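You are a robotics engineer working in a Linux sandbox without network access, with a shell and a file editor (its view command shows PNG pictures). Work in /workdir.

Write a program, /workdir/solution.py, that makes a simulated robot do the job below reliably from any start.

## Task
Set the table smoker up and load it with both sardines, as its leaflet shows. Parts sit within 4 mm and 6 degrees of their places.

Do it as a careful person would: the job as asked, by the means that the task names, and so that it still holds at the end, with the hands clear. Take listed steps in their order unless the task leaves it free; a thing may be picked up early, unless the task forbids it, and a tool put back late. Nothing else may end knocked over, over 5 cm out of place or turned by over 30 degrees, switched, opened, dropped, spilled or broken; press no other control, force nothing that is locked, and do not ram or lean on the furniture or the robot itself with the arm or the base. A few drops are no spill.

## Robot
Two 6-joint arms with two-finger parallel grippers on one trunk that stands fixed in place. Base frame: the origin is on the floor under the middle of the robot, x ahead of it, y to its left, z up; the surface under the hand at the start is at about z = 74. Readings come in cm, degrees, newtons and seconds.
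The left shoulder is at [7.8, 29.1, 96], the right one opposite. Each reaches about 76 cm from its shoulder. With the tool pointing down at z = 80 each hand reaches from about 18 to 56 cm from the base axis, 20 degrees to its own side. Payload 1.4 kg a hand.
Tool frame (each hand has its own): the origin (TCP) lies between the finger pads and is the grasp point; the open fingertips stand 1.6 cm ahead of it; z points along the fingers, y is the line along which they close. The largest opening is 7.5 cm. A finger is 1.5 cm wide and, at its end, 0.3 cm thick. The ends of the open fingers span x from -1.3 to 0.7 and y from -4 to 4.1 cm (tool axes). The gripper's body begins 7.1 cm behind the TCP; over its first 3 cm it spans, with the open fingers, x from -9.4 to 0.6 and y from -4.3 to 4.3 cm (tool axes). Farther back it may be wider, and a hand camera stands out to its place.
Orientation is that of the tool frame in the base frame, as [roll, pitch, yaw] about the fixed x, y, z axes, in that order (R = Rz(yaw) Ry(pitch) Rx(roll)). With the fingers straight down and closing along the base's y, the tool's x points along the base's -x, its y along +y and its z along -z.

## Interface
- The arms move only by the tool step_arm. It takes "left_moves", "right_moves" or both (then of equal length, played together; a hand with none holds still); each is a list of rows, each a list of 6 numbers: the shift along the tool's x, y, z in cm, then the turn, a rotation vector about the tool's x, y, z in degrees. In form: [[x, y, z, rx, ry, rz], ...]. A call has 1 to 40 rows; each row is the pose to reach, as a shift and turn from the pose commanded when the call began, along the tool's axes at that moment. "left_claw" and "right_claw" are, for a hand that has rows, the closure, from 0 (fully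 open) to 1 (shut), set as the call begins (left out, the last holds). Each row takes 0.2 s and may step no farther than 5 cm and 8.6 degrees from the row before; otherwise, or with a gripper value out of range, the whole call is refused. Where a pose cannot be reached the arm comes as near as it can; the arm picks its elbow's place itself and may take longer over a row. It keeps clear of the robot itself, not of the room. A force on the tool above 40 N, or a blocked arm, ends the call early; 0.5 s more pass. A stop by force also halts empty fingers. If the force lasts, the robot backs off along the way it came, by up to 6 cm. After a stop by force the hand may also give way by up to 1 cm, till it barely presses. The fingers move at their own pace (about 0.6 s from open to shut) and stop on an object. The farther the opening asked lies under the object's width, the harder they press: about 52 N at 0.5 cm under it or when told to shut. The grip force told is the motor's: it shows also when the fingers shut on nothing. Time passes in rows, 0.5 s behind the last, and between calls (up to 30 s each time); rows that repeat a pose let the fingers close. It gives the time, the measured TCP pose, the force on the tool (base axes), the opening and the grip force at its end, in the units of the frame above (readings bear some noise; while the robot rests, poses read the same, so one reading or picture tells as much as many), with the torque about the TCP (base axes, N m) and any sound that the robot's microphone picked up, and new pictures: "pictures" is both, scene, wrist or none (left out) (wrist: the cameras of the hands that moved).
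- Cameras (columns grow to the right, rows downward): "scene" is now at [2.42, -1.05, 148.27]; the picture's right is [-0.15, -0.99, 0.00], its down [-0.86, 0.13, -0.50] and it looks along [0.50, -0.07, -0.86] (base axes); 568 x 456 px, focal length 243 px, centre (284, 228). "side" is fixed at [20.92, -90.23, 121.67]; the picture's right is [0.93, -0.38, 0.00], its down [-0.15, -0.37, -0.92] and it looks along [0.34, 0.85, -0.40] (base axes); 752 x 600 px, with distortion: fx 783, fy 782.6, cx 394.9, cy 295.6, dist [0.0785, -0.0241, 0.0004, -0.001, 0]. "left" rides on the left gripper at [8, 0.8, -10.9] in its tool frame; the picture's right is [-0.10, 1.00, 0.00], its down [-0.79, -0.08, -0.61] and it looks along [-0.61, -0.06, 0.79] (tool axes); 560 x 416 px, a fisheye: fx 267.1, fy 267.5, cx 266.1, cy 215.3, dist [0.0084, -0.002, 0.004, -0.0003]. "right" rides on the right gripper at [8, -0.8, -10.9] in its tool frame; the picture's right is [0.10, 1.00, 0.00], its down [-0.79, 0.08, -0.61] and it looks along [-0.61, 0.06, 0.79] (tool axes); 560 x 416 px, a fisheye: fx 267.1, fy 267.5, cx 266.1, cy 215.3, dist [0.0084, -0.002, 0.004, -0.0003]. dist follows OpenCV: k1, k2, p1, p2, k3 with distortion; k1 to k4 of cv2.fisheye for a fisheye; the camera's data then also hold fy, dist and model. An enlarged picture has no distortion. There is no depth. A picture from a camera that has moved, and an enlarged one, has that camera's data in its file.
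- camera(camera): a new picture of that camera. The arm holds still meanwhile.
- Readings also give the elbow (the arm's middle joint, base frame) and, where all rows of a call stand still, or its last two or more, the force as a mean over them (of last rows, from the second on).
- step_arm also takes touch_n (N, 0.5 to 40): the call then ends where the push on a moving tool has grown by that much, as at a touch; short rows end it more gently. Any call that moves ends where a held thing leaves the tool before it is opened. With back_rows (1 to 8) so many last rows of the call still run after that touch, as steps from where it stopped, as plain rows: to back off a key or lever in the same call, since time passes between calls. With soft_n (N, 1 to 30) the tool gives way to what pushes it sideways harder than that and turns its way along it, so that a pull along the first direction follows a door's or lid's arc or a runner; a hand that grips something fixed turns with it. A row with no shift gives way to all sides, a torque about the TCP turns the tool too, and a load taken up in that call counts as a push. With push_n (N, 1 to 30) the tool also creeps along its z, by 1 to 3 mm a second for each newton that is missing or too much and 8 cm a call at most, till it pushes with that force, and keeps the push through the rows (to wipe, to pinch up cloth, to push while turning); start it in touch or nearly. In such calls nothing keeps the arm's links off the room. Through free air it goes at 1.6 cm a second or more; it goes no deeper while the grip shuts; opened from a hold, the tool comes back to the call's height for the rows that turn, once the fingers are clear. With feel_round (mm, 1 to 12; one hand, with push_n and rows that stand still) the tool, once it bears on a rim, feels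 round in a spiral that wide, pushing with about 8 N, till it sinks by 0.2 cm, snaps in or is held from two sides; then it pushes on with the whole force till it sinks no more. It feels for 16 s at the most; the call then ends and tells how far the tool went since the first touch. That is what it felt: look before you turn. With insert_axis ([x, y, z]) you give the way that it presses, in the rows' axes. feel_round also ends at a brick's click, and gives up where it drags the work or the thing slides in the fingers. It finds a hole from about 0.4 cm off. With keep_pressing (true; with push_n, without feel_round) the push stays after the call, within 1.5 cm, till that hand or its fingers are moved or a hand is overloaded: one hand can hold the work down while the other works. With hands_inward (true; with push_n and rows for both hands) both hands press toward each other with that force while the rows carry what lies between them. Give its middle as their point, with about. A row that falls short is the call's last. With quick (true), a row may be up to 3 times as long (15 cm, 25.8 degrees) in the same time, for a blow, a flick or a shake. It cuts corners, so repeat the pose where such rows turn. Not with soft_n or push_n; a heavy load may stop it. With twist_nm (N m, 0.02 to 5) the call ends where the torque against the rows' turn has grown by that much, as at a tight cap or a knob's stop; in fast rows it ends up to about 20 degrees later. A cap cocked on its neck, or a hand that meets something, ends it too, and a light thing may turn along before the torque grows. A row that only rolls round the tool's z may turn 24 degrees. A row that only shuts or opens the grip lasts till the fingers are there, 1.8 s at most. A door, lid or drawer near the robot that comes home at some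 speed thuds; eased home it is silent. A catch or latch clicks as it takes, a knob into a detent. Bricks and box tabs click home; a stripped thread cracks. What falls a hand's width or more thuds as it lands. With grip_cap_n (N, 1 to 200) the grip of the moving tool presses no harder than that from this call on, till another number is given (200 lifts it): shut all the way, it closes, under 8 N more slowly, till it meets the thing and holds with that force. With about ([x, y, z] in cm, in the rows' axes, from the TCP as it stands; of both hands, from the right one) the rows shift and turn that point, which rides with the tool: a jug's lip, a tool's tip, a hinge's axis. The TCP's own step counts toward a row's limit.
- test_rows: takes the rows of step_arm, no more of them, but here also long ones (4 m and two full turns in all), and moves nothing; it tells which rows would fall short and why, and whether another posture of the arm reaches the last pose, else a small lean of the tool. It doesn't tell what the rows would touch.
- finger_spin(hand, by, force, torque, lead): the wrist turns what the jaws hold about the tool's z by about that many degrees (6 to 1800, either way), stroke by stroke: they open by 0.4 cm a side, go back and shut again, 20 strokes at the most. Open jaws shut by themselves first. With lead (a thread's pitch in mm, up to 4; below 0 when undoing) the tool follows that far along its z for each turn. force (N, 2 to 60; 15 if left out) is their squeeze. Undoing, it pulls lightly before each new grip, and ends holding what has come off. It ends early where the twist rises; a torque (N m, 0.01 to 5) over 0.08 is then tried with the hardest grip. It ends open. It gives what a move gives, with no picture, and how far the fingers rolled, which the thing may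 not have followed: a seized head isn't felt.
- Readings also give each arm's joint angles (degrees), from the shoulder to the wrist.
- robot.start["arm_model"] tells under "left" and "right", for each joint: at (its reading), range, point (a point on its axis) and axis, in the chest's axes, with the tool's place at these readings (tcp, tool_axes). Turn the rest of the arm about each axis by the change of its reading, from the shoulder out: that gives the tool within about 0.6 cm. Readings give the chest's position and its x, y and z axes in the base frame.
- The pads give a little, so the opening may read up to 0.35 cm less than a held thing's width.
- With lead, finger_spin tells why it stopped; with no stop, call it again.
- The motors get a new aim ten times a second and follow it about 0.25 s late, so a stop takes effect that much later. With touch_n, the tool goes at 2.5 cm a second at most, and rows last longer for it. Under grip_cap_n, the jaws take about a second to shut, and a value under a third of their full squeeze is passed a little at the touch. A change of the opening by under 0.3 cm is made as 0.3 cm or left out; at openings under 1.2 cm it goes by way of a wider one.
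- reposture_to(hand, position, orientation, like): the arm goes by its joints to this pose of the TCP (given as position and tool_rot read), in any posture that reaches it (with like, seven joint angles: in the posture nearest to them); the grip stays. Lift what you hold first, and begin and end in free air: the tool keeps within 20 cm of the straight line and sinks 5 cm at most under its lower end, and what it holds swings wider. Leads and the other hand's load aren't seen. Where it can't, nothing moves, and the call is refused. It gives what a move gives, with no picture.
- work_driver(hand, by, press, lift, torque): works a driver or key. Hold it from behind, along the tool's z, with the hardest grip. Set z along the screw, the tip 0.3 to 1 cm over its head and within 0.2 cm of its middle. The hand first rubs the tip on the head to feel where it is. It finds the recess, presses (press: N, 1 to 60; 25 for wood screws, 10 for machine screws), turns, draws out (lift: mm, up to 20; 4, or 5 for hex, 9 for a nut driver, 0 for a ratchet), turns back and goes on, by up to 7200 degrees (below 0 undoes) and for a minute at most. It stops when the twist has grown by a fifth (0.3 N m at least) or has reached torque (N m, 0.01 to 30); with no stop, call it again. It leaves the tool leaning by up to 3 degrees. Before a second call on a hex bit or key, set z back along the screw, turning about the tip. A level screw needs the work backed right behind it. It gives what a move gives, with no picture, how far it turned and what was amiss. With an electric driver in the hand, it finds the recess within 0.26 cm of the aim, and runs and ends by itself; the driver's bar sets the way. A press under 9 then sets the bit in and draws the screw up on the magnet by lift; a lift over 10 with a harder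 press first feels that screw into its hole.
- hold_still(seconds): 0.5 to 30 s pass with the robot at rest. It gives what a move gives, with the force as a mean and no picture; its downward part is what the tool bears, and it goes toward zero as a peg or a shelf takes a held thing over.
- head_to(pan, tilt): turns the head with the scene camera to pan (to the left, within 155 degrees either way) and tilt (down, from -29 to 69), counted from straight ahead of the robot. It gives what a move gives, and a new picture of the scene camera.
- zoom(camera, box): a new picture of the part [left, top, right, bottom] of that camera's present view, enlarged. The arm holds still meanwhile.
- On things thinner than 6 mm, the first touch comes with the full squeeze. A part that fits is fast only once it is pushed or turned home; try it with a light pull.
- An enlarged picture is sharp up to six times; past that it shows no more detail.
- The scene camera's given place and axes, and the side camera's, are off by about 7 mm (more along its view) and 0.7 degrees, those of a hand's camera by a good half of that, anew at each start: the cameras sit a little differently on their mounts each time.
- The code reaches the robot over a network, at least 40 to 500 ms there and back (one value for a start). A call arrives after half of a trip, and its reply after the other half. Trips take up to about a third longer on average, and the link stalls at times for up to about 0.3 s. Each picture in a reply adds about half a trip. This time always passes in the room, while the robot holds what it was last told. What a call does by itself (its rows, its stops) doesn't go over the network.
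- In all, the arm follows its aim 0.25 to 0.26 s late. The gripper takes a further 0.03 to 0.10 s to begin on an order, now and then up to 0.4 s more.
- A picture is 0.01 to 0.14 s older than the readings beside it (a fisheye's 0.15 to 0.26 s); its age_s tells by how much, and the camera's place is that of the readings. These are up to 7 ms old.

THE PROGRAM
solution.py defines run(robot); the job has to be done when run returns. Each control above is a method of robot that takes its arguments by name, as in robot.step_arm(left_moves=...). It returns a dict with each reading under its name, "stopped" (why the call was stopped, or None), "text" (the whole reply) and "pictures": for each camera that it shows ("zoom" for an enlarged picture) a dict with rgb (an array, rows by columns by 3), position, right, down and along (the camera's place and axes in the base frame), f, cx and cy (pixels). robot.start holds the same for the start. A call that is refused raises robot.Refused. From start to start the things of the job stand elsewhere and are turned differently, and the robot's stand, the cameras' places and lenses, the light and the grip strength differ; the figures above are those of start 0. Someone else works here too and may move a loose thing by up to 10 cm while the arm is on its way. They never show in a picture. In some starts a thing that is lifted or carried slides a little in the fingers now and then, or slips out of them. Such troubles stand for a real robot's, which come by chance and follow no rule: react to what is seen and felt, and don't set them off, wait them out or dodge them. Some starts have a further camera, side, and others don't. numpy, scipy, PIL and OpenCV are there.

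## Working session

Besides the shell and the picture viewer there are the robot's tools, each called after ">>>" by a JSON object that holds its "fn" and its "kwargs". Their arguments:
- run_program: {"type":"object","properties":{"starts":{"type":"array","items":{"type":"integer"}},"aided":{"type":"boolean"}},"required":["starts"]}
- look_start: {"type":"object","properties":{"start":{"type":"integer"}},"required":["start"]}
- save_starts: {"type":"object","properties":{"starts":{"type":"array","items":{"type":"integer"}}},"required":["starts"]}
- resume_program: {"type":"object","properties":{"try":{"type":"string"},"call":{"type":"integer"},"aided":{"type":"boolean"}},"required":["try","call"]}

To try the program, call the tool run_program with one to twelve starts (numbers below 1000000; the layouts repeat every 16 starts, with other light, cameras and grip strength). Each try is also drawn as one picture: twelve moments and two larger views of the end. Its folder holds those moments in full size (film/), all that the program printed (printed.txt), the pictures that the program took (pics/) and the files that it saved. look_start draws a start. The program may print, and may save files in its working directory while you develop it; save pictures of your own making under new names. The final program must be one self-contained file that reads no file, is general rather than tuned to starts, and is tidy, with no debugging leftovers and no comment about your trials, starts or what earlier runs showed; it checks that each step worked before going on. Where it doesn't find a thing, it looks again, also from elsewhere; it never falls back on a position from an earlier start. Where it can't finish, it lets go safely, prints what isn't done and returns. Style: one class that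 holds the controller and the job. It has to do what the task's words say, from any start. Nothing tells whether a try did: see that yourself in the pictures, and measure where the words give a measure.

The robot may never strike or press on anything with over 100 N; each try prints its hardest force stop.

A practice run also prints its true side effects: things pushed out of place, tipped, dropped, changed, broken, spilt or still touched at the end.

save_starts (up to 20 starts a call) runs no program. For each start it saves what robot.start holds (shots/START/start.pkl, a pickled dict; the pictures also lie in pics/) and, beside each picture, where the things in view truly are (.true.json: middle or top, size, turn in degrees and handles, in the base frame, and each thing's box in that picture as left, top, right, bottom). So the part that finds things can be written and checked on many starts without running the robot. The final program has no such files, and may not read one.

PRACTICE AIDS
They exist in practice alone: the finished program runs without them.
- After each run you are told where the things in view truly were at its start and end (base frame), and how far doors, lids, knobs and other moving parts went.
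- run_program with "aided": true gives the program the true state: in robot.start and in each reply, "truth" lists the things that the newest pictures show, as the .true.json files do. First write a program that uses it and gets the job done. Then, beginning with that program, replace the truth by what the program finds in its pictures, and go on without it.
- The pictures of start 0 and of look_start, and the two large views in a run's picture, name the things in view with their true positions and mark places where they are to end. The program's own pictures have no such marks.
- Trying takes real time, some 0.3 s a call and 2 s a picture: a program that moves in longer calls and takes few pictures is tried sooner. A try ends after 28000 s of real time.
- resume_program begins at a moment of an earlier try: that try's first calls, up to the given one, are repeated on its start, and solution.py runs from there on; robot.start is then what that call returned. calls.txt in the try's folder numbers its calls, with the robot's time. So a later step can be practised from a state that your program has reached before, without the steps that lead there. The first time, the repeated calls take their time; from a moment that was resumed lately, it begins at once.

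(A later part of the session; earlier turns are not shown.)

```bash
cd /workdir; cat src/p3_vision.py
```

```text
# ---------------------------------------------------------------- pictures

DIRECTIONS = 12
Match = namedtuple('Match', 'pose share score count information pull')


def camera_pose(picture):
    u, _, v = np.linalg.svd(np.array([picture['right'], picture['down'], picture['along']], float).T)
    return pose(picture['position'], u @ v)


def project(picture, points):
    """Pixels of points given in the camera's frame."""
    if picture.get('model') == 'fisheye':
        r = np.hypot(points[..., 0], points[..., 1]) + 1e-9
        a = np.arctan2(r, points[..., 2])
        scale = a * np.polyval(np.r_[np.array(picture['dist'])[::-1], 1], a * a) / r
    else:
        scale = 1 / np.maximum(points[..., 2], 1e-3)
    focal = np.array([picture['f'], picture.get('fy', picture['f'])])
    return points[..., :2] * scale[..., None] * focal + [picture['cx'] - .5, picture['cy'] - .5]


def in_view(picture, points):
    pixels = project(picture, points)
    inside = ((pixels > 2) & (pixels < np.array(picture['rgb'].shape[1::-1]) - 3)).all(-1)
    return inside & (points[..., 2] > np.maximum(.56 * np.linalg.norm(points, axis=-1), 1))


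def with_edges(picture, cover=()):
    """The picture with its gradient tensor and, for each direction, the distance to the nearest edge in quarter pixels.
    Edges are left out within the hull of cover, points in the camera's frame."""
    light = cv2.GaussianBlur(np.log(picture['rgb'].astype(np.float32) + 30), (0, 0), .9)
    gx, gy = cv2.Scharr(light, -1, 1, 0) / 32, cv2.Scharr(light, -1, 0, 1) / 32
    xx, xy, yy = (gx * gx).mean(2), (gx * gy).mean(2), (gy * gy).mean(2)
    angle, strength = .5 * np.arctan2(2 * xy, xx - yy), np.sqrt(np.hypot(2 * xy, xx - yy))
    noise = max(.008, 3 * float(np.percentile(strength, 35)))
    if len(cover):
        mask = np.ones_like(strength)
        cv2.fillConvexPoly(mask, cv2.convexHull(np.clip(project(picture, cover), -2000, 2000).astype(np.int32)), 0)
        mask = cv2.erode(mask, np.ones((9, 9)))
        xx, xy, yy, strength = xx * mask, xy * mask, yy * mask, strength * mask
    x, y = np.meshgrid(*(np.arange(n, dtype=np.float32) for n in strength.shape[::-1]))
    ridge = strength > noise
    for side in (-1, 1):
        ridge &= strength >= cv2.remap(strength, x + side * np.cos(angle), y + side * np.sin(angle), cv2.INTER_LINEAR)
    nearest = []
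    for k in range(DIRECTIONS):
        on = ridge & (np.cos(2 * (angle - k * np.pi / DIRECTIONS)) > np.cos(2.2 * np.pi / DIRECTIONS))
        on &= cv2.boxFilter(on.astype(np.uint8), -1, (5, 5), normalize=False) >= 4
        nearest.append(np.minimum(4 * cv2.distanceTransform((~on).astype(np.uint8), cv2.DIST_L2, 3), 255))
    return dict(picture, tensor=np.dstack([xx, xy, yy]), noise=noise, nearest=np.array(nearest, np.uint8))


def seen_edges(picture, members, T, blockers, count):
    """Edge points of members, (shape, pose in a frame that is at T from the camera), which neither they nor
    blockers, (shape, pose from the camera, margin), hide; with their directions and edge numbers."""
    found = []
    blockers = list(blockers) + [(shape, T @ M, -.02) for shape, M in members]
    for index, (shape, M) in enumerate(members):
        points, ways, numbers = outline(shape, inv(T @ M)[:3, 3], .3)
        found.append((apply(M, points), ways @ M[:3, :3].T, np.where(numbers < 0, -1, numbers + 1000 * index)))
    points, ways, numbers = (np.concatenate(column) for column in zip(*found))
    keep = np.flatnonzero(in_view(picture, apply(T, points)))
    for shape, B, margin in blockers:
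        keep = keep[~hidden(shape, apply(inv(B) @ T, points[keep]), inv(B)[:3, 3], margin)]
    keep = keep[np.linspace(0, len(keep) - 1, min(count, len(keep))).astype(int)]
    return points[keep], ways[keep], numbers[keep]


def linearised(picture, T, points, ways):
    """Pixels of edge points, the edges' normals there, and how the pixels move with a nudge of T."""
    placed = apply(T, points)
    pixels = project(picture, placed)
    slope = np.stack([project(picture, placed + step) - pixels for step in np.eye(3) * 1e-3], -1) * 1e3
    along = (slope @ (ways @ T[:3, :3].T)[..., None])[..., 0]
    along /= np.linalg.norm(along, axis=1)[:, None] + 1e-9
    return pixels, np.c_[-along[:, 1], along[:, 0]], np.concatenate([slope, np.cross((placed - T[:3, 3])[:, None], slope)], -1)


def direction_bins(normals):
    return np.round(np.arctan2(normals[:, 1], normals[:, 0]) / np.pi * DIRECTIONS).astype(int) % DIRECTIONS


def signs(numbers):
    return np.where(numbers < 0, -1, 1)


def search(picture, members, T0, covariance, blockers, tries=1200):
    """The pose near T0 whose edges lie closest to the picture's, by an annealed random search."""
    random = np.random.default_rng(0)
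    root = np.linalg.cholesky(covariance + 1e-10 * np.eye(6))
    height, width = picture['rgb'].shape[:2]
    best, pool, blur = np.zeros(6), None, None
    while True:
        T = nudge(T0, root @ best)
        points, ways, numbers = seen_edges(picture, members, T, blockers, 200)
        if len(points) < 12:
            return T
        pixels, normals, slope = linearised(picture, T, points, ways)
        slope = slope @ root
        across = np.einsum('ni,nij->nj', normals, slope)
        stiffness = across.T @ across / len(points)
        if pool is None:
            if np.trace(stiffness) < .7:
                return T
            blur = float(np.clip(np.sqrt(np.trace(stiffness)) / 3, 1.5, 9))
            pool = np.vstack([best, 1.3 * random.standard_normal((2 * tries, 6))])
        else:
            steps = random.standard_normal((tries, 6)) @ np.linalg.cholesky(np.linalg.inv(2 * np.eye(6) + stiffness / blur ** 2)).T
            pool = np.vstack([pool, pool[(random.random(tries) ** 2 * len(pool)).astype(int)] + steps * random.uniform(.3, 1.2, (tries, 1))])
        x, y = (np.clip(pixels[:, i] + (pool - best) @ slope[:, i].T + .5, 0, size - 1).astype(int) for i, size in enumerate((width, height)))
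        gain = 1 / (1 + (np.arange(256) / 4 / blur) ** 2)
        score = gain[picture['nearest'].ravel()[(direction_bins(normals) * height + y) * width + x]] @ signs(numbers) / len(points)
        pool = pool[np.argsort(.004 * (pool ** 2).sum(1) - score)[:60]]
        best = pool[0]
        if blur < 1.1:
            return nudge(T0, root @ best)
        blur *= .72


def edge_offsets(picture, pixels, normals, reach):
    """How far along its normal each point is from an edge of the picture (99 for none), and that edge's weight."""
    steps = np.arange(-reach - .5, reach + .6, .5)
    places = (pixels[:, None] + steps[:, None] * normals[:, None]).astype(np.float32)
    xx, xy, yy = np.moveaxis(cv2.remap(picture['tensor'], places[..., 0], places[..., 1], cv2.INTER_LINEAR), -1, 0)
    nx, ny = normals[:, :1], normals[:, 1:]
    across = xx * nx * nx + 2 * xy * nx * ny + yy * ny * ny
    profile = cv2.GaussianBlur(np.sqrt(np.maximum(across - 4 * (xx + yy - across), 0)).astype(np.float32), (5, 1), .9)
    before, here, after = profile[:, :-2], profile[:, 1:-1], profile[:, 2:]
    peak = (here >= before) & (here > after) & (here > .8 * picture['noise'])
    offset = steps[1:-1] + .25 * (before - after) / np.minimum(before - 2 * here + after, -1e-9)
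    weight = here / (here + 2 * picture['noise'])
    chosen = np.arange(len(pixels)), np.where(peak, weight / (1 + (2 * offset / reach) ** 2), 0).argmax(1)
    return np.where(peak[chosen], offset[chosen], 99.), weight[chosen] * peak[chosen]


def match(picture, members, T0, covariance, blockers=()):
    """Fits members, expected at T0 from the camera, to the picture's edges. Gives the pose, the share of their edge
    points that met an edge, a finer score, and the evidence on the nudge from T0 as an information matrix and vector."""
    T = search(picture, members, T0, covariance, blockers)
    prior = np.linalg.inv(covariance + 1e-10 * np.eye(6))
    for turn_number, reach in enumerate((3, 3, 2.5, 2.5, 2, 2)):
        if turn_number % 3 == 0:
            points, ways, numbers = seen_edges(picture, members, T, blockers, 600)
        if len(points) < 12:
            return Match(T0, 0., 0., 0, np.zeros((6, 6)), np.zeros(6))
        pixels, normals, slope = linearised(picture, T, points, ways)
        across = np.einsum('ni,nij->nj', normals, slope)
        offset, weight = edge_offsets(picture, pixels, normals, reach)
        variance = .3 ** 2 + (.03 * np.linalg.norm(across[:, :3], axis=1)) ** 2
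        _, edge, size = np.unique(numbers, return_inverse=True, return_counts=True)
        weighted = across.T * weight * (numbers >= 0) / variance / (1 + offset ** 2 / (4 * variance)) ** 2 / (2 + size[edge] / 4)
        information, pull = weighted @ across, weighted @ (offset + across @ between(T0, T))
        T = nudge(T0, np.linalg.solve(information + prior, pull))
    met = np.abs(offset[numbers >= 0]) < 1.5
    return Match(T, met.sum() / max(len(met), 1), np.mean(signs(numbers) / (1 + offset ** 2)), len(met), information, pull)


def tempered(found, floor):
    """A match's evidence, made no surer than the covariance floor allows."""
    softening = np.linalg.inv(np.eye(6) + found.information @ floor)
    return softening @ found.information, softening @ found.pull


def from_above(picture, camera, region):
    """The picture as its camera would take it looking straight down, cut to a region (x0, x1, y0, y1) of the table."""
    x0, x1, y0, y1 = region
    above, scale = pose(camera[:3, 3], np.diag([1., -1, -1])), 9
    view = dict(f=scale * (camera[2, 3] - TABLE), cx=scale * (camera[0, 3] - x0), cy=scale * (y1 - camera[1, 3]))
    x, y = np.meshgrid(np.arange(x0, x1, 1 / scale) + .5 / scale, np.arange(y1, y0, -1 / scale) - .5 / scale)
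    pixels = project(picture, apply(inv(camera), np.dstack([x, y, np.full_like(x, TABLE)]))).astype(np.float32)
    rgb = cv2.remap(picture['rgb'], pixels[..., 0], pixels[..., 1], cv2.INTER_LINEAR, borderMode=cv2.BORDER_REFLECT)
    return with_edges(dict(view, rgb=rgb)), above


def candidates(view, above, region, what, members, level, count):
    """The likeliest places for a part, with what it bears, lying flat at that level, in a view from above."""
    step = .4 if what in ROUND or what == 'sardine' else .8
    xs, ys = np.arange(region[0], region[1], step), np.arange(region[2], region[3], step)
    yaws = [0] if what in ROUND else range(0, 360 if what == 'sardine' else 180, 5)
    gain = (1 / (1 + (np.arange(256) / 4 / (5 * step)) ** 2)).astype(np.float32)
    gains = gain[np.pad(view['nearest'], ((0, 0), (1, 1), (1, 1)), constant_values=255)]
    scores = np.zeros((len(yaws), len(ys), len(xs)), np.float32)
    for score, yaw in zip(scores, yaws):
        T = inv(above) @ flat(xs.mean(), ys.mean(), level, yaw)
        points, ways, numbers = seen_edges(view, members, T, (), 100)
        pixels, normals, slope = linearised(view, T, points, ways)
        for (u, v), k, scale, sign in zip(pixels + 1.5, direction_bins(normals), slope[:, 0, 0], signs(numbers)):
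            rows = np.clip(v - scale * (ys - ys.mean()), 0, gains.shape[1] - 1).astype(int)
            columns = np.clip(u + scale * (xs - xs.mean()), 0, gains.shape[2] - 1).astype(int)
            score += int(sign) * gains[k][rows][:, columns]
    places = []
    for _ in range(count):
        k, j, i = np.unravel_index(scores.argmax(), scores.shape)
        places.append(flat(xs[i], ys[j], level, yaws[k]))
        alike = np.abs((np.array(yaws) - yaws[k] + 180) % 360 - 180) < 100
        scores[np.ix_(alike | (what != 'sardine'), np.abs(ys - ys[j]) < 2.5, np.abs(xs - xs[i]) < 2.5)] = 0
    return places
```

```bash
cd /workdir; cat src/p4_plan.py
```

```text
# ---------------------------------------------------------------- grasps

# Where each part belongs: on what, how high above that one's foot, and at what height it enters its seat.
Seat = namedtuple('Seat', 'support height entry')
SEATS = {'burner': Seat('stand', .6, 1.3), 'pan': Seat('stand', 6.2, 7.4), 'cup': Seat('pan', .4, .9),
         'plate': Seat('pan', .4, 7.8), 'rack': Seat('pan', 4.05, 7.8), 'sardine': Seat('pan', 4.45, 4.45),
         'lid': Seat('pan', 7.0, 7.8)}
STEPS = ('burner', 'pan', 'cup', 'plate', 'rack', 'sardine 1', 'sardine 2', 'lid')
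SARDINE_OFFSET = 2.75
ROUND = ('burner', 'cup')
CLEARANCE = {'burner': .2, 'pan': .2, 'cup': .2, 'plate': .3, 'rack': .3, 'sardine': .25, 'lid': .3}
LOWER_GATES = {'plate': (3.65, 0), 'rack': (0,)}
FOOT = {what: np.array(mirrored([(x, y, 0)])) for what, x, y in (
    ('stand', 3, 3), ('burner', 1.5, 1.5), ('cup', 1.5, 1.5), ('pan', 9.2, 5.8), ('plate', 7.65, 5.3), ('rack', 8.7, 5.3), ('sardine', 3.5, .5), ('lid', 8.7, 5.3))}

# Holds: where on the part, how high the fingertips, the camera's sides, the width held, the opening to come with,
# how far the fingers reach over it, and a cost.
ALL_SIDES = tuple(range(0, 360, 15))
HOLDS = {
    'stand': [((0, 0), .55, ALL_SIDES, 6.2, 7.5, .7, 0)],
    'burner': [((0, 0), 1.15, ALL_SIDES, 5, 6.2, 1.35, 0)],
    'cup': [((0, 0), .8, ALL_SIDES, 4.5, 5.4, 1.2, 0)],
    'lid': [((0, 0), 1.7, ALL_SIDES, 2.8, 4.4, 2, 0)],
    'pan': [((x, y), 5.4, (0, 180), .2, 2, 2.4, .08 * x * x) for x in (-4, -2, 0, 2, 4) for y in (-5.7, 5.7)],
    'plate': [((x, 0), 2.6, (0, 180), .36, 1.8, .8, .5 * x * x) for x in (-1, 0, 1)] + [((0, 0), 2.6, (90, 270), 4, 5, .8, .6)],
    'rack': [((x, 0), 1, (0, 180), .3, 1.8, 2, .4 * x * x) for x in (-1, 0, 1)] + [((0, 0), 1.2, (90, 270), 4.9, 5.9, 1.8, .6)],
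    'sardine': [((x, 0), .15, (0, 180), 2.8, 3.3, 1.4, .3 * (x + 1.2) ** 2) for x in (-2.2, -1.2, -.2)],
}
# Grasps of one family differ only by a turn that leaves the part looking the same.
Grasp = namedtuple('Grasp', 'pose centre width opening cost family')


def make_grasps(what):
    grasps, families = [], {}
    for (x, y), tips, sides, width, opening, depth, cost in HOLDS[what]:
        for side, lean in itertools.product(sides, range(-10, 51, 5)):
            axes = tool((0, 0, 0), side, lean)[:3, :3]
            lowest = min((axes @ [edge, 0, 1.6])[2] for edge in (.7, -.5))
            place = np.array([x, y, 0]) - axes @ [.1, 0, 1.6 - depth / 2]
            same = (x, y, side) if what == 'sardine' else () if what in ROUND else min((x, y, side), (-x, -y, (side + 180) % 360))
            grasps.append(Grasp(pose((*place[:2], tips - lowest), axes), (x, y, tips + depth / 2), width, opening,
                                cost + ((lean - 10) / 30) ** 2, families.setdefault((same, lean), len(families))))
    return sorted(grasps, key=lambda grasp: grasp.family)


def hull(opening):
    """Points on the fingers, the gripper's body and its camera, in the tool frame."""
    finger = ((1.6, .7, -.5, .2), (.8, .75, -1.3, .33), (-.1, .8, -2.2, .47), (-1, .9, -3, .6), (-1.8, .95, -3.8, .9),
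              (-2.5, 1, -4.5, 1.2), (-3.5, 1.05, -6, 1.6), (-4.2, 1.1, -9.2, 1.9), (-5.3, 1.1, -9.3, 2.35))
    points = [(x, side * (opening / 2 + y), z) for z, front, back, thick in finger for side in (-1, 1)
              for x in np.linspace(back, front, 2 + int((front - back) / 2)) for y in (0, thick)]
    points += itertools.product(np.linspace(-9.4, .8, 5), np.linspace(-4.3, 4.3, 5), (-6.3, -8))
    points += itertools.product(range(0, 8), (-1, 1), (-11.3,))
    points += [(8.7 + x, y, z - 11.8) for x, z in ((-1.4, 0), (1.4, 0), (0, 1.4), (0, -1.4)) for y in (-1.8, 1.8)]
    return np.array(points, float)


GRASPS = {what: make_grasps(what) for what in HOLDS}
GRASP_POSES = {what: np.array([grasp.pose for grasp in grasps]) for what, grasps in GRASPS.items()}
GRASP_COSTS = {what: np.array([grasp.cost for grasp in grasps]) for what, grasps in GRASPS.items()}
GRASP_HULLS = {what: np.array([apply(grasp.pose, hull(grasp.opening)) for grasp in grasps]) for what, grasps in GRASPS.items()}
FAMILIES = {what: grasps[-1].family + 1 for what, grasps in GRASPS.items()}
BERTH = .03 + .05 * np.maximum(np.linalg.norm(hull(0) - [0, 0, 1.6], axis=1) - 1, 0)


def by_family(what, costs):
    return costs.reshape(costs.shape[:-1] + (FAMILIES[what], -1))


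def others(layout, *names):
    return [(kind(name), T) for name, T in layout.items() if name not in names]


def crowding(what, T, things):
    """A cost for each grasp of a part at T among things; infinite where the hand doesn't fit."""
    points = apply(T, GRASP_HULLS[what])
    free = np.minimum(room(points, things + [(what, T)]), points[..., 2] - TABLE)
    spare = ((free - BERTH) / (2 * BERTH))[:, BERTH > .3].min(1)
    return np.where((free >= BERTH).all(1), .4 * np.clip(1 - spare, 0, 1) ** 2 + GRASP_COSTS[what] / 2, np.inf)


def access(what, T, things, rise):
    """A cost for each hand and grasp of a part at T, from where it has to go up by rise."""
    poses = T @ GRASP_POSES[what]
    reach = [np.maximum(strain(hand, poses), strain(hand, flat(z=rise) @ poses)) for hand in HANDS]
    return np.array(reach) + crowding(what, T, things)


def survey(what, places, crowded):
    """Like access for many places at once, by place, hand and family, with one crowding for all."""
    usable = np.isfinite(crowded)
    costs = np.full((len(places), 2, len(crowded)), np.inf)
    for h, hand in enumerate(HANDS):
        near = np.linalg.norm(places[:, :2, 3] - SHOULDER[hand][:2], axis=1) < 72
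        costs[np.ix_(near, [h], usable)] = (strain(hand, places[near, None] @ GRASP_POSES[what][usable]) + crowded[usable])[:, None]
    return by_family(what, costs).min(-1)


# ---------------------------------------------------------------- plans

Transfer = namedtuple('Transfer', 'cost hand grasp goal')
DETOUR = 3.0


def seat_pose(name, layout, flip=0):
    """Where a part belongs, its support being where the layout has it."""
    seat = SEATS[kind(name)]
    offset = {'sardine 1': SARDINE_OFFSET, 'sardine 2': -SARDINE_OFFSET}.get(name, 0)
    return layout[seat.support] @ flat(yaw=flip) @ flat(0, offset, seat.height)


def rise(name):
    seat = SEATS[kind(name)]
    return max(seat.entry - seat.height + 1, 4.5 * (kind(name) == 'sardine'))


def transfer(name, layout, goal, lift):
    """The best hand and grasp to take a part to goal, and that goal turned as the grasp will bring it."""
    what, things = kind(name), others(layout, name)
    pick, place = by_family(what, access(what, layout[name], things, 3)), by_family(what, access(what, goal, things, lift))
    costs = pick.min(-1) + place.min(-1)
    h, family = np.unravel_index(costs.argmin(), costs.shape)
    taken, given = (GRASPS[what][family * pick.shape[-1] + side[h, family].argmin()] for side in (pick, place))
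    return Transfer(costs.min(), HANDS[h], taken, goal @ given.pose @ inv(taken.pose))


def clear_at(what, places, things, ground, margin):
    """At which places a part would stand on the known table with that much room around it."""
    x, y = HALF_SIZE[what]
    ring = [(a, b) for a in np.linspace(-x, x, 9) for b in np.linspace(-y, y, 7)]
    points = apply(places, np.array([(a, b, .5) for a, b in ring]))
    on_table = (points[..., :2] @ ground[:, :2].T + ground[:, 2]).max((1, 2)) < 0
    result = on_table.copy()
    for other, T in things:
        local = np.abs(apply(inv(T), points.reshape(-1, 3))[:, :2]).reshape(len(places), -1, 2)
        result &= np.linalg.norm(np.maximum(local - HALF_SIZE[other], 0), axis=-1).min(1) > margin
    return result


def free_places(name, layout, ground, yaws):
    places = np.array([flat(x, y, TABLE, yaw) for x in np.arange(24, 64, 2.) for y in np.arange(-40, 41, 2.) for yaw in yaws])
    return places[clear_at(kind(name), places, others(layout, name), ground, 1.2)]


def resting_place(name, layout, ground, hand, grasp, near):
    """A free place on the table, not far from near, where the hand can put down what it holds."""
    places = free_places(name, layout, ground, heading(near) + np.arange(0, 360, 20))
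    costs = strain(hand, places @ grasp.pose) + .1 * np.linalg.norm(places[:, :2, 3] - near[:2, 3], axis=1)
    for index in np.argsort(costs)[:200]:
        if costs[index] < np.inf and room(apply(places[index] @ grasp.pose, hull(grasp.opening)), others(layout, name)).min() > .8:
            return places[index]
    return near


def stopover(name, layout, goal, ground):
    """A transfer to a free place on the table from where the part can better be taken to goal."""
    what, things = kind(name), others(layout, name)
    places = free_places(name, layout, ground, [0] if what in ROUND else range(0, 360 if what == 'sardine' else 180, 20))
    there = survey(what, places, crowding(what, flat(z=TABLE), []))
    first = (there + by_family(what, access(what, layout[name], things, 3)).min(-1)).min((1, 2))
    second = (there + by_family(what, access(what, goal, things, rise(name))).min(-1)).min((1, 2))
    plans = [Transfer(np.inf, None, None, None)]
    for index in np.argsort(first + second)[:40:4]:
        plan = transfer(name, layout, places[index], 3)
        plans.append(plan._replace(cost=plan.cost + transfer(name, {**layout, name: plan.goal}, goal, rise(name)).cost))
    return min(plans, key=lambda plan: plan.cost)


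def with_stand_at(T, layout, done):
    motion = T @ inv(layout['stand'])
    return {name: motion @ place if name == 'stand' or name in done else place for name, place in layout.items()}


def outlook(layout, done, stands, flips):
    """What each step still to do would cost, by pose of the stand and step."""
    layout, columns = dict(layout), {}
    motions = stands @ inv(layout['stand'])
    built = ['stand'] + list(done)
    for name in (name for name in STEPS if name not in done):
        what, goals = kind(name), [seat_pose(name, layout, flip) for flip in (flips if kind(name) == 'sardine' else [0])]
        pick = by_family(what, access(what, layout[name], others(layout, name, *built[:len(built) * (len(stands) > 1)]), 3)).min(-1)
        crowded = crowding(what, goals[0], [(kind(part), layout[part]) for part in built])
        place = np.array([survey(what, flat(z=rise(name) / 2) @ motions @ goal, crowded) for goal in goals])
        columns[name] = np.minimum((place + pick).min((2, 3)), place.min((2, 3)) + DETOUR + pick.min())
        layout[name] = goals[0]
        built.append(name)
    costs = np.stack([np.broadcast_to(column, (len(flips), len(stands))) for column in columns.values()], -1)
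    best = np.minimum(costs, 20).sum(-1).argmin(0)
    return costs[best, np.arange(len(stands))], np.array(flips)[best]


def burden(costs):
    return np.minimum(costs, 20).sum(-1)


def slide_route(layout, done, ground, flips):
    """Poses along which to slide the stand to where the arms reach it better, or none if it is as well where it is."""
    start = layout['stand']
    toll = 1.5
    present = burden(outlook(layout, done, start[None], flips)[0])[0]
    if present < toll + .4 * (len(STEPS) - len(done)):
        return []
    cells = list(itertools.product(range(-11, 4), range(-13, 14), range(-8, 9)))
    places = np.array([flat(start[0, 3] + 1.75 * i, start[1, 3] + 1.75 * j, TABLE, heading(start) + 15 * k) for i, j, k in cells])
    things = others(layout, 'stand', *done)
    near = np.min([np.linalg.norm(places[:, :2, 3] - SHOULDER[hand][:2], axis=1) for hand in HANDS], axis=0) < 65
    free = {cell: place for cell, place, ok in zip(cells, places, near & clear_at('stand', places, things, ground, .9)) if ok}
    routes, queue = {}, [(0., (0, 0, 0), [])]
    while queue:
        length, cell, route = heapq.heappop(queue)
        if cell not in routes:
            routes[cell] = length, route
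            for step in itertools.product((-1, 0, 1), repeat=3):
                after = tuple(np.add(cell, step))
                if after in free and after not in routes:
                    heapq.heappush(queue, (length + np.linalg.norm(step), after, route + [after]))
    ends = [cell for cell in routes if any(cell) and sum(cell) % 2 == 0]
    if not ends:
        return []
    effort = toll + .1 * np.array([routes[cell][0] for cell in ends])
    rough = effort + burden(outlook(layout, done, np.array([free[cell] for cell in ends]), flips)[0])
    exact = {ends[index]: effort[index] + burden(outlook(with_stand_at(free[ends[index]], layout, done), done,
                                                         free[ends[index]][None], flips)[0])[0]
             for index in np.argsort(rough)[:12:2] if rough[index] < present}
    best = min(exact, key=exact.get, default=None)
    return [free[cell] for cell in routes[best][1]] if best and exact[best] < present else []


def stroke(layout, done, route):
    """The hand and grasp to move the stand by, and as much of the route as that grasp can follow."""
    costs = []
    for T in [layout['stand']] + route:
        moved = with_stand_at(T, layout, done)
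        costs.append(access('stand', T, others(moved, 'stand'), 1 if costs else 3))
    worst = np.maximum.accumulate(costs)
    count = max([n for n in range(1, len(route) + 1) if np.isfinite(worst[n].min())], default=0)
    h, index = np.unravel_index((worst[count] + np.mean(costs[:count + 1], axis=0)).argmin(), worst[count].shape)
    return HANDS[h], GRASPS['stand'][index], route[:count]


def known_table(layout):
    """Half-planes (a x + b y + c < 0) around where the parts stand, and a little farther behind the stand."""
    corners = [apply(T, np.c_[mirrored([(*HALF_SIZE[kind(name)], 0)])]) for name, T in layout.items()]
    behind = layout['stand'][:3, 3] + [[12.5, -7, 0], [12.5, 7, 0]]
    planes = ConvexHull(np.vstack(corners + [behind])[:, :2]).equations
    return planes - [0, 0, 1]
```

```bash
cd /workdir; sed -n 1,300p src/p5_job.py
```

```text
# ---------------------------------------------------------------- the job

PARTS = ('stand', 'pan', 'lid', 'plate', 'burner', 'tray', 'sardine 1', 'sardine 2', 'rack', 'cup')
LEAST_SHARE = {'stand': .55, 'pan': .55, 'lid': .8, 'plate': .8, 'burner': .72, 'tray': .75, 'sardine': .68, 'rack': .6, 'cup': .65}
SQUEEZE = {'sardine': 4, 'cup': 14, 'burner': 30}
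TALLEST, HOVER = 8, 1
HALVES = [(19, 74, -8, 46), (19, 74, -48, 8)]
SIXTHS = [(x, x + 38, y, y + 44) for x in (15, 38) for y in (-56, -22, 12)]
PARKED = {'left': tool((28, 38, 97)), 'right': tool((28, -38, 97))}
WEIGHT = {'stand': 11, 'burner': 1.2, 'pan': 4.5, 'cup': .3, 'plate': 2.3, 'rack': 1, 'sardine': .3, 'lid': 4}
GIVE = np.degrees(.01) / np.array([80, 80, 80, 10, 10, 10])  # degrees that a joint yields to one N cm
SAG, FRICTION = np.array([0, -.2, -.1, 0, 0, 0]), np.array([.38, 1.45, .95, .85, .8, .58])
STICTION = np.array([.08, .2, .28, .2, .1, .1])
JOINT_RANGE = np.array([[-140, -20, 19, -87.5, -87.5, -117.5], [140, 110, 170, 87.5, 87.5, 117.5]])
FINGERTIPS = np.array([(.1, 0, 1.2), (-2, 0, 1.2), (.1, 1.5, 1.2), (.1, -1.5, 1.2), (.1, 0, -.5)])
Hold = namedtuple('Hold', 'name hand grasp origin')


class SmokerJob:
    """Keeps a Kalman filter over the poses of cameras, hands and parts, steers the soft arms by it, and does the job.
    A RuntimeError ends an attempt at a step; the step is then planned anew from what the cameras show."""

    def __init__(self, robot):
        self.robot = robot
        self.parent, self.local, self.given = {}, {}, {}
        frames = ('scene', 'left', 'right', 'left camera', 'right camera') + PARTS
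        self.slot = {name: slice(6 * index, 6 * index + 6) for index, name in enumerate(frames)}
        self.covariance = np.zeros((6 * len(frames),) * 2)
        self.opening, self.command, self.lag, self.lag_covariance = {}, {}, {}, {}
        self.unsure, self.done, self.flips = set(), [], [0, 180]
        self.hold = None
        self.scene = self.ground = None
        self.note(robot.start)
        self.put('scene', None, EYE, spread((.7, .7, 1.2), .8))
        for hand in HANDS:
            self.put(hand, None, EYE, spread(.6, 3))
            self.put(hand + ' camera', hand, EYE, spread(.35, .4))
            self.given[hand + ' camera'] = inv(self.given[hand]) @ camera_pose(robot.start['pictures'][hand])
            self.command[hand] = self.given[hand]
            self.lag[hand] = np.c_[SAG, FRICTION]
            self.lag_covariance[hand] = np.array([np.diag([.6, .2 * friction]) ** 2 for friction in FRICTION])

    # ------------------------------------------------------------ where things are

    def put(self, name, parent, T, covariance):
        """Starts a frame afresh at T in its parent (None: the room)."""
        self.parent[name], self.local[name] = parent, T
        self.covariance[self.slot[name]] = self.covariance[:, self.slot[name]] = 0
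        self.doubt(name, covariance)

    def doubt(self, name, covariance):
        self.covariance[self.slot[name], self.slot[name]] += covariance

    def base(self, name):
        return self.world(self.parent[name]) @ self.given.get(name, EYE)

    def world(self, name):
        return EYE if name is None else self.base(name) @ self.local[name]

    def layout(self):
        return {name: self.world(name) for name in PARTS if name in self.local}

    def chain(self, name):
        """A frame and all that it rides on."""
        return [] if name is None else [name] + self.chain(self.parent[name])

    def holder(self, name):
        return next((link for link in self.chain(name) if link in HANDS), None)

    def relative(self, viewer, name):
        """A frame's pose as seen from another, and how nudges of all frames act on it."""
        T, effect = self.world(name), np.zeros((6, len(self.covariance)))
        for sign, frame in ((1, name), (-1, viewer)):
            for link in self.chain(frame):
                effect[:, self.slot[link]] += sign * lever(T[:3, 3] - self.world(link)[:3, 3]) @ both(self.base(link))
        return inv(self.world(viewer)) @ T, both(self.world(viewer)).T @ effect

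    def uncertainty(self, viewer, name):
        effect = self.relative(viewer, name)[1]
        return effect @ self.covariance @ effect.T

    def learn(self, viewer, name, information, pull):
        """Takes in evidence on the nudge of a frame's pose as seen from another."""
        effect = self.relative(viewer, name)[1]
        gain = self.covariance @ effect.T @ np.linalg.inv(np.eye(6) + information @ effect @ self.covariance @ effect.T)
        for frame in self.local:
            self.local[frame] = nudge(self.local[frame], gain[self.slot[frame]] @ pull)
        self.covariance -= gain @ information @ effect @ self.covariance
        self.covariance = (self.covariance + self.covariance.T) / 2

    def lay_flat(self, name, level):
        """Takes in that a part lies flat at this level in its parent."""
        T = self.local[name]
        information = np.diag([0, 0, 1 / .02, 1 / .002, 1 / .002, 0]) ** 2
        self.learn(self.parent[name], name, information, information @ between(T, flat(*T[:2, 3], level, heading(T))))

    def leeway(self, name):
        """How a part may have moved unnoticed, as a covariance in its parent."""
        if name in HANDS:
            return spread(.3, .6)
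        if self.parent[name] in HANDS:
            arm = lever(self.local[name][:3, 3])
            roll, swivel = 2 if kind(name) == 'sardine' else .3, .3 if self.opening[self.parent[name]] < 1 else 1.5
            return arm @ spread((.3, .02, .3), (roll, 3, swivel)) @ arm.T
        if name in self.unsure:
            return spread((.3, .3, .3), (3, 3, 2 * (kind(name) not in ROUND)))
        play = .2 if self.parent[name] else 1
        return spread((.4 * play, .4 * play, 0), (0, 0, 3 * play * (kind(name) not in ROUND)))

    # ------------------------------------------------------------ looking

    def note(self, reply):
        for hand in HANDS:
            if hand + '_position' in reply:
                T = pose(reply[hand + '_position'], Rotation.from_euler('xyz', reply[hand + '_tool_rot'], degrees=True).as_matrix())
                if hand in self.local:
                    step = between(self.given[hand], T)
                    way, angle = np.linalg.norm(step[:3]), np.degrees(np.linalg.norm(step[3:]))
                    moved = min(1., 5 * way)
                    self.doubt(hand, spread(.05 * moved + .012 * way + .004 * angle, .15 * moved + .025 * way + .015 * angle))
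                    for name in self.layout():
                        if self.parent[name] == hand:
                            self.doubt(name, .002 * moved * self.leeway(name))
                self.given[hand], self.opening[hand] = T, reply[hand + '_opening']
        return reply

    def observe(self, camera, picture, focus):
        """Fits all that a picture shows. Gives the share of edges found for each part in view; those in focus are
        also searched for where they may have been moved to."""
        eye, hand, edges = inv(self.world(camera)), camera.split()[0], with_edges(picture)
        shown = [name for name, T in self.layout().items() if in_view(picture, apply(eye @ T, SKELETON[kind(name)])).mean() > .15]
        shown.sort(key=lambda name: np.linalg.norm((eye @ self.world(name))[:3, 3]) + 50 * (name in focus) + 50 * (name in self.unsure))
        held = [name for name in shown if self.holder(name)]
        standing, shares = [name for name in shown if name not in held], {}
        if hand in HANDS:
            for name in held:
                shares[name] = self.fit(camera, edges, [name], [name] * (name in focus))
            if held:
                cover = [apply(self.relative(camera, name)[0], SKELETON[kind(name)]) for name in held]
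                edges = with_edges(picture, np.vstack(cover))
            else:
                self.sight_fingers(hand, edges)
            steady = [name for name in standing if name not in self.unsure]
            if len(steady) > 1:
                self.fit(camera, edges, steady, [hand])
        for name in standing:
            shares[name] = self.fit(camera, edges, [name], [name] * (name in focus))
        if hand not in HANDS:
            for name in held:
                shares[name] = self.fit(camera, edges, [name], [self.holder(name), name] * (name in focus))
        return {name: share for name, share in shares.items() if share is not None}

    def fit(self, camera, picture, members, suspects):
        """Fits parts to a picture as one body and takes in the result. If they fit much better with the suspect
        frames shifted, those are taken to have moved. Gives the share of edges found, or None if too few show."""
        name, eye = members[0], inv(self.world(camera))
        blockers = [(gripper_shape(self.opening[hand]), eye @ self.world(hand), .15 if camera.startswith(hand) else .5) for hand in HANDS]
        blockers += [(SHAPES[kind(other)], eye @ T, .08) for other, T in self.layout().items() if other not in members]
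        shapes = [(SHAPES[kind(member)], self.relative(name, member)[0]) for member in members]
        T, effect = self.relative(camera, name)
        expected, least = effect @ self.covariance @ effect.T, min(LEAST_SHARE[kind(member)] for member in members)
        found, moved = match(picture, shapes, T, expected, blockers), 0
        if found.count < 30:
            return None
        if suspects and found.count > 70:
            leeway = sum(effect[:, self.slot[frame]] @ self.leeway(frame) @ effect[:, self.slot[frame]].T for frame in suspects)
            for scale, margin in ((1, .08), (12, .15)):
                if found.share < least or (scale == 1 and len(members) == 1):
                    looser = match(picture, shapes, T, expected + scale * leeway, blockers)
                    if looser.score > found.score + margin and looser.count > .8 * found.count and looser.share > .9 * least:
                        found, moved = looser, scale
        if found.share > .75 * least:
            for frame in suspects:
                self.doubt(frame, moved * self.leeway(frame))
            floor = spread(.12, .5) if len(members) > 1 else spread((.03, .03, .3), .25) if camera == 'scene' else spread(.02, .12)
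            self.learn(camera, name, *tempered(found, floor))
        return found.share if found.count > 60 else None

    def sight_fingers(self, hand, picture):
        camera = hand + ' camera'
        found = match(picture, [(fingers_shape(self.opening[hand]), EYE)], self.relative(camera, hand)[0], self.uncertainty(camera, hand))
        if found.share > .5:
            self.learn(camera, hand, *tempered(found, spread(.05, .5)))

    def look(self, hand, *focus):
        return self.observe(hand + ' camera', self.robot.camera(camera=hand)['pictures'][hand], focus)

    def enlarge(self, points):
        """A picture of these points of the room from the scene camera."""
        pixels = project(self.scene, apply(inv(self.world('scene')), points))
        size = np.array(self.scene['rgb'].shape[1::-1])
        low, high = np.clip(pixels.min(0), 0, size - 30), np.clip(pixels.max(0) + 1, 30, size)
        return self.robot.zoom(camera='scene', box=[int(edge) for edge in np.r_[low, high]])['pictures']['zoom']

    def close_up(self, parts):
        points = np.vstack([apply(T, SKELETON[kind(name)]) for name, T in parts])
        return self.enlarge(np.vstack([points + shift for shift in mirrored([(3, 3, 0)])]))

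    def inspect(self, *focus):
        """Looks at these parts closely with the scene camera."""
        return self.observe('scene', self.close_up([(name, self.world(name)) for name in focus]), focus)

    def find(self, names):
        """Searches the table for these parts, each with what it bears, with the scene camera."""
        groups = {name: {part: self.relative(name, part)[0] for part in self.layout() if name in self.chain(part)} for name in names}
        before = self.layout()
        for part in itertools.chain(*groups.values()):
            del self.local[part]
        for regions, pan, tilt_down in ((HALVES, 0, 56), (SIXTHS, 6, 52)):
            if all(name in self.local for name in names):
                break
            if self.scene is None or regions is SIXTHS:
                self.scene = self.note(self.robot.head_to(pan=pan, tilt=tilt_down))['pictures']['scene']
                self.given['scene'] = camera_pose(self.scene)
                self.doubt('scene', spread(.2, .3))
            camera, views = self.world('scene'), []
            for region in regions:
                picture = with_edges(self.enlarge([(x, y, TABLE) for x in region[:2] for y in region[2:]]))
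                views.append((picture, from_above(picture, camera, region), region))
            for name in names:
                if name not in self.local:
                    self.choose(name, groups[name] or {name: EYE}, before.get(name), camera, views)
        return [name for name in names if name not in self.local]

    def choose(self, name, group, before, camera, views):
        """Takes the best place for a part that these views offer, if a closer look bears it out."""
        what, found = kind(name), []
        members = [(SHAPES[kind(part)], T) for part, T in group.items()]
        loose = spread((.5, .5, .05), (.3, .3, 3 * (what not in ROUND)))
        for picture, (view, above), region in views:
            for T in candidates(view, above, region, what, members, TABLE, 6):
                fitted = match(picture, members, inv(camera) @ T, turned(loose + spread(.3, .3), inv(camera)))
                found.append((fitted.share, self.world('scene') @ fitted.pose))
        for share, T in sorted(found, key=lambda entry: -entry[0]):
            covered = {other for other, place in self.layout().items() if not self.holder(other)
                       and (np.abs(apply(inv(place), T[:3, 3])[:2]) < HALF_SIZE[kind(other)] + .5).all()}
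            on_tray = what == 'sardine' and covered == {'tray'}
            if share > LEAST_SHARE[what] - .1 and (on_tray or not covered):
                eye, level = self.world('scene'), TABLE + .4 * on_tray
                T = flat(*(T[:2, 3] + (eye[:2, 3] - T[:2, 3]) * (level - T[2, 3]) / (eye[2, 3] - T[2, 3])), level, heading(T))
                if len(group) > 1 and abs(heading(inv(before) @ T)) > 90:
                    T = T @ flat(yaw=180)
                picture = self.close_up([(name, T)])
                if what == 'sardine':
                    edges, wide = with_edges(picture), turned(4 * loose, inv(eye))
                    fits = [match(edges, members, inv(eye) @ T @ flat(yaw=flip), wide) for flip in (0, 180)]
                    T = eye @ max(fits, key=lambda fit: fit.score).pose
                self.put(name, None, flat(*T[:2, 3], level, heading(T)), spread((.7, .7, .03), (.1 + (what == 'sardine'), .1, 3 * (what not in ROUND))))
                for part in list(group)[1:]:
                    self.put(part, name, group[part], spread(.05, .3))
                self.unsure.discard(name)
                if max(self.observe('scene', picture, [name]).get(part, 0) - LEAST_SHARE[kind(part)] for part in group) > 0:
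                    return
                for part in group:
                    del self.local[part]

    # ------------------------------------------------------------ moving

    def sag(self, hand, q):
        """How far the joints yield to the load at these angles."""
        if self.hold is None or self.parent[self.hold.name] != hand:
            return np.zeros(6)
        heights = [(forward(hand, q + step) @ self.local[self.hold.name])[2, 3] for step in np.vstack([np.zeros(6), np.eye(6)])]
        return -WEIGHT[kind(self.hold.name)] * GIVE * np.degrees(np.array(heights[1:]) - heights[0])

    def drive(self, hand, route):
        """Leads the joints along a route of readings. Each joint's aim is set beyond its goal by its sag and its
        friction, and both are learnt from where the moves end."""
        start, aim = joints(hand, self.given[hand])[:6], joints(hand, self.command[hand])[:6]
        lag, aims, way, last = self.lag[hand], [], np.zeros(6), start.copy()
        for q in route:
            moving = np.abs(q - last) > .03
            way[moving], last[moving] = np.sign(q - last)[moving], q[moving]
            aim = np.where((way != 0) | (len(route) > 6), q - self.sag(hand, q) + lag[:, 0] + way * lag[:, 1], aim)
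            aims.append(aim)
        self.send(hand, aims)
        end = joints(hand, self.given[hand])[:6]
        far, short = np.abs(end - start)[1:4].sum(), aim - end + self.sag(hand, end)
        for j, covariance in enumerate(self.lag_covariance[hand]):
            covariance += np.diag([.05 + (.012 if j in (1, 2, 3) else .004) * far, .01 + .002 * far]) ** 2
            if way[j]:
                seen = np.array([1, way[j]])
                gain = covariance @ seen / (seen @ covariance @ seen + STICTION[j] ** 2)
                lag[j] += gain * (short[j] - seen @ lag[j])
                covariance -= np.outer(gain, seen @ covariance)
        lag[:, 1] = np.clip(lag[:, 1], .55 * FRICTION, 1.6 * FRICTION)

    def send(self, hand, aims):
        """Commands these joint angles one after another, in rows short enough."""
        poses = [self.command[hand]]
        for aim in aims:
            start, step = poses[-1], between(poses[-1], forward(hand, np.clip(aim, *JOINT_RANGE)))
            count = int(max(np.linalg.norm(step[:3]) / 4.5, np.degrees(np.linalg.norm(step[3:])) / 8)) + 1
            poses += [nudge(start, step * (index + 1) / count) for index in range(count)]
        poses = poses[1:] + poses[-1:]
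        for first in range(0, len(poses), 40):
            steps = [between(EYE, inv(self.command[hand]) @ T) for T in poses[first:first + 40]]
            rows = [[float(value) for value in np.r_[step[:3], np.degrees(step[3:])]] for step in steps]
```

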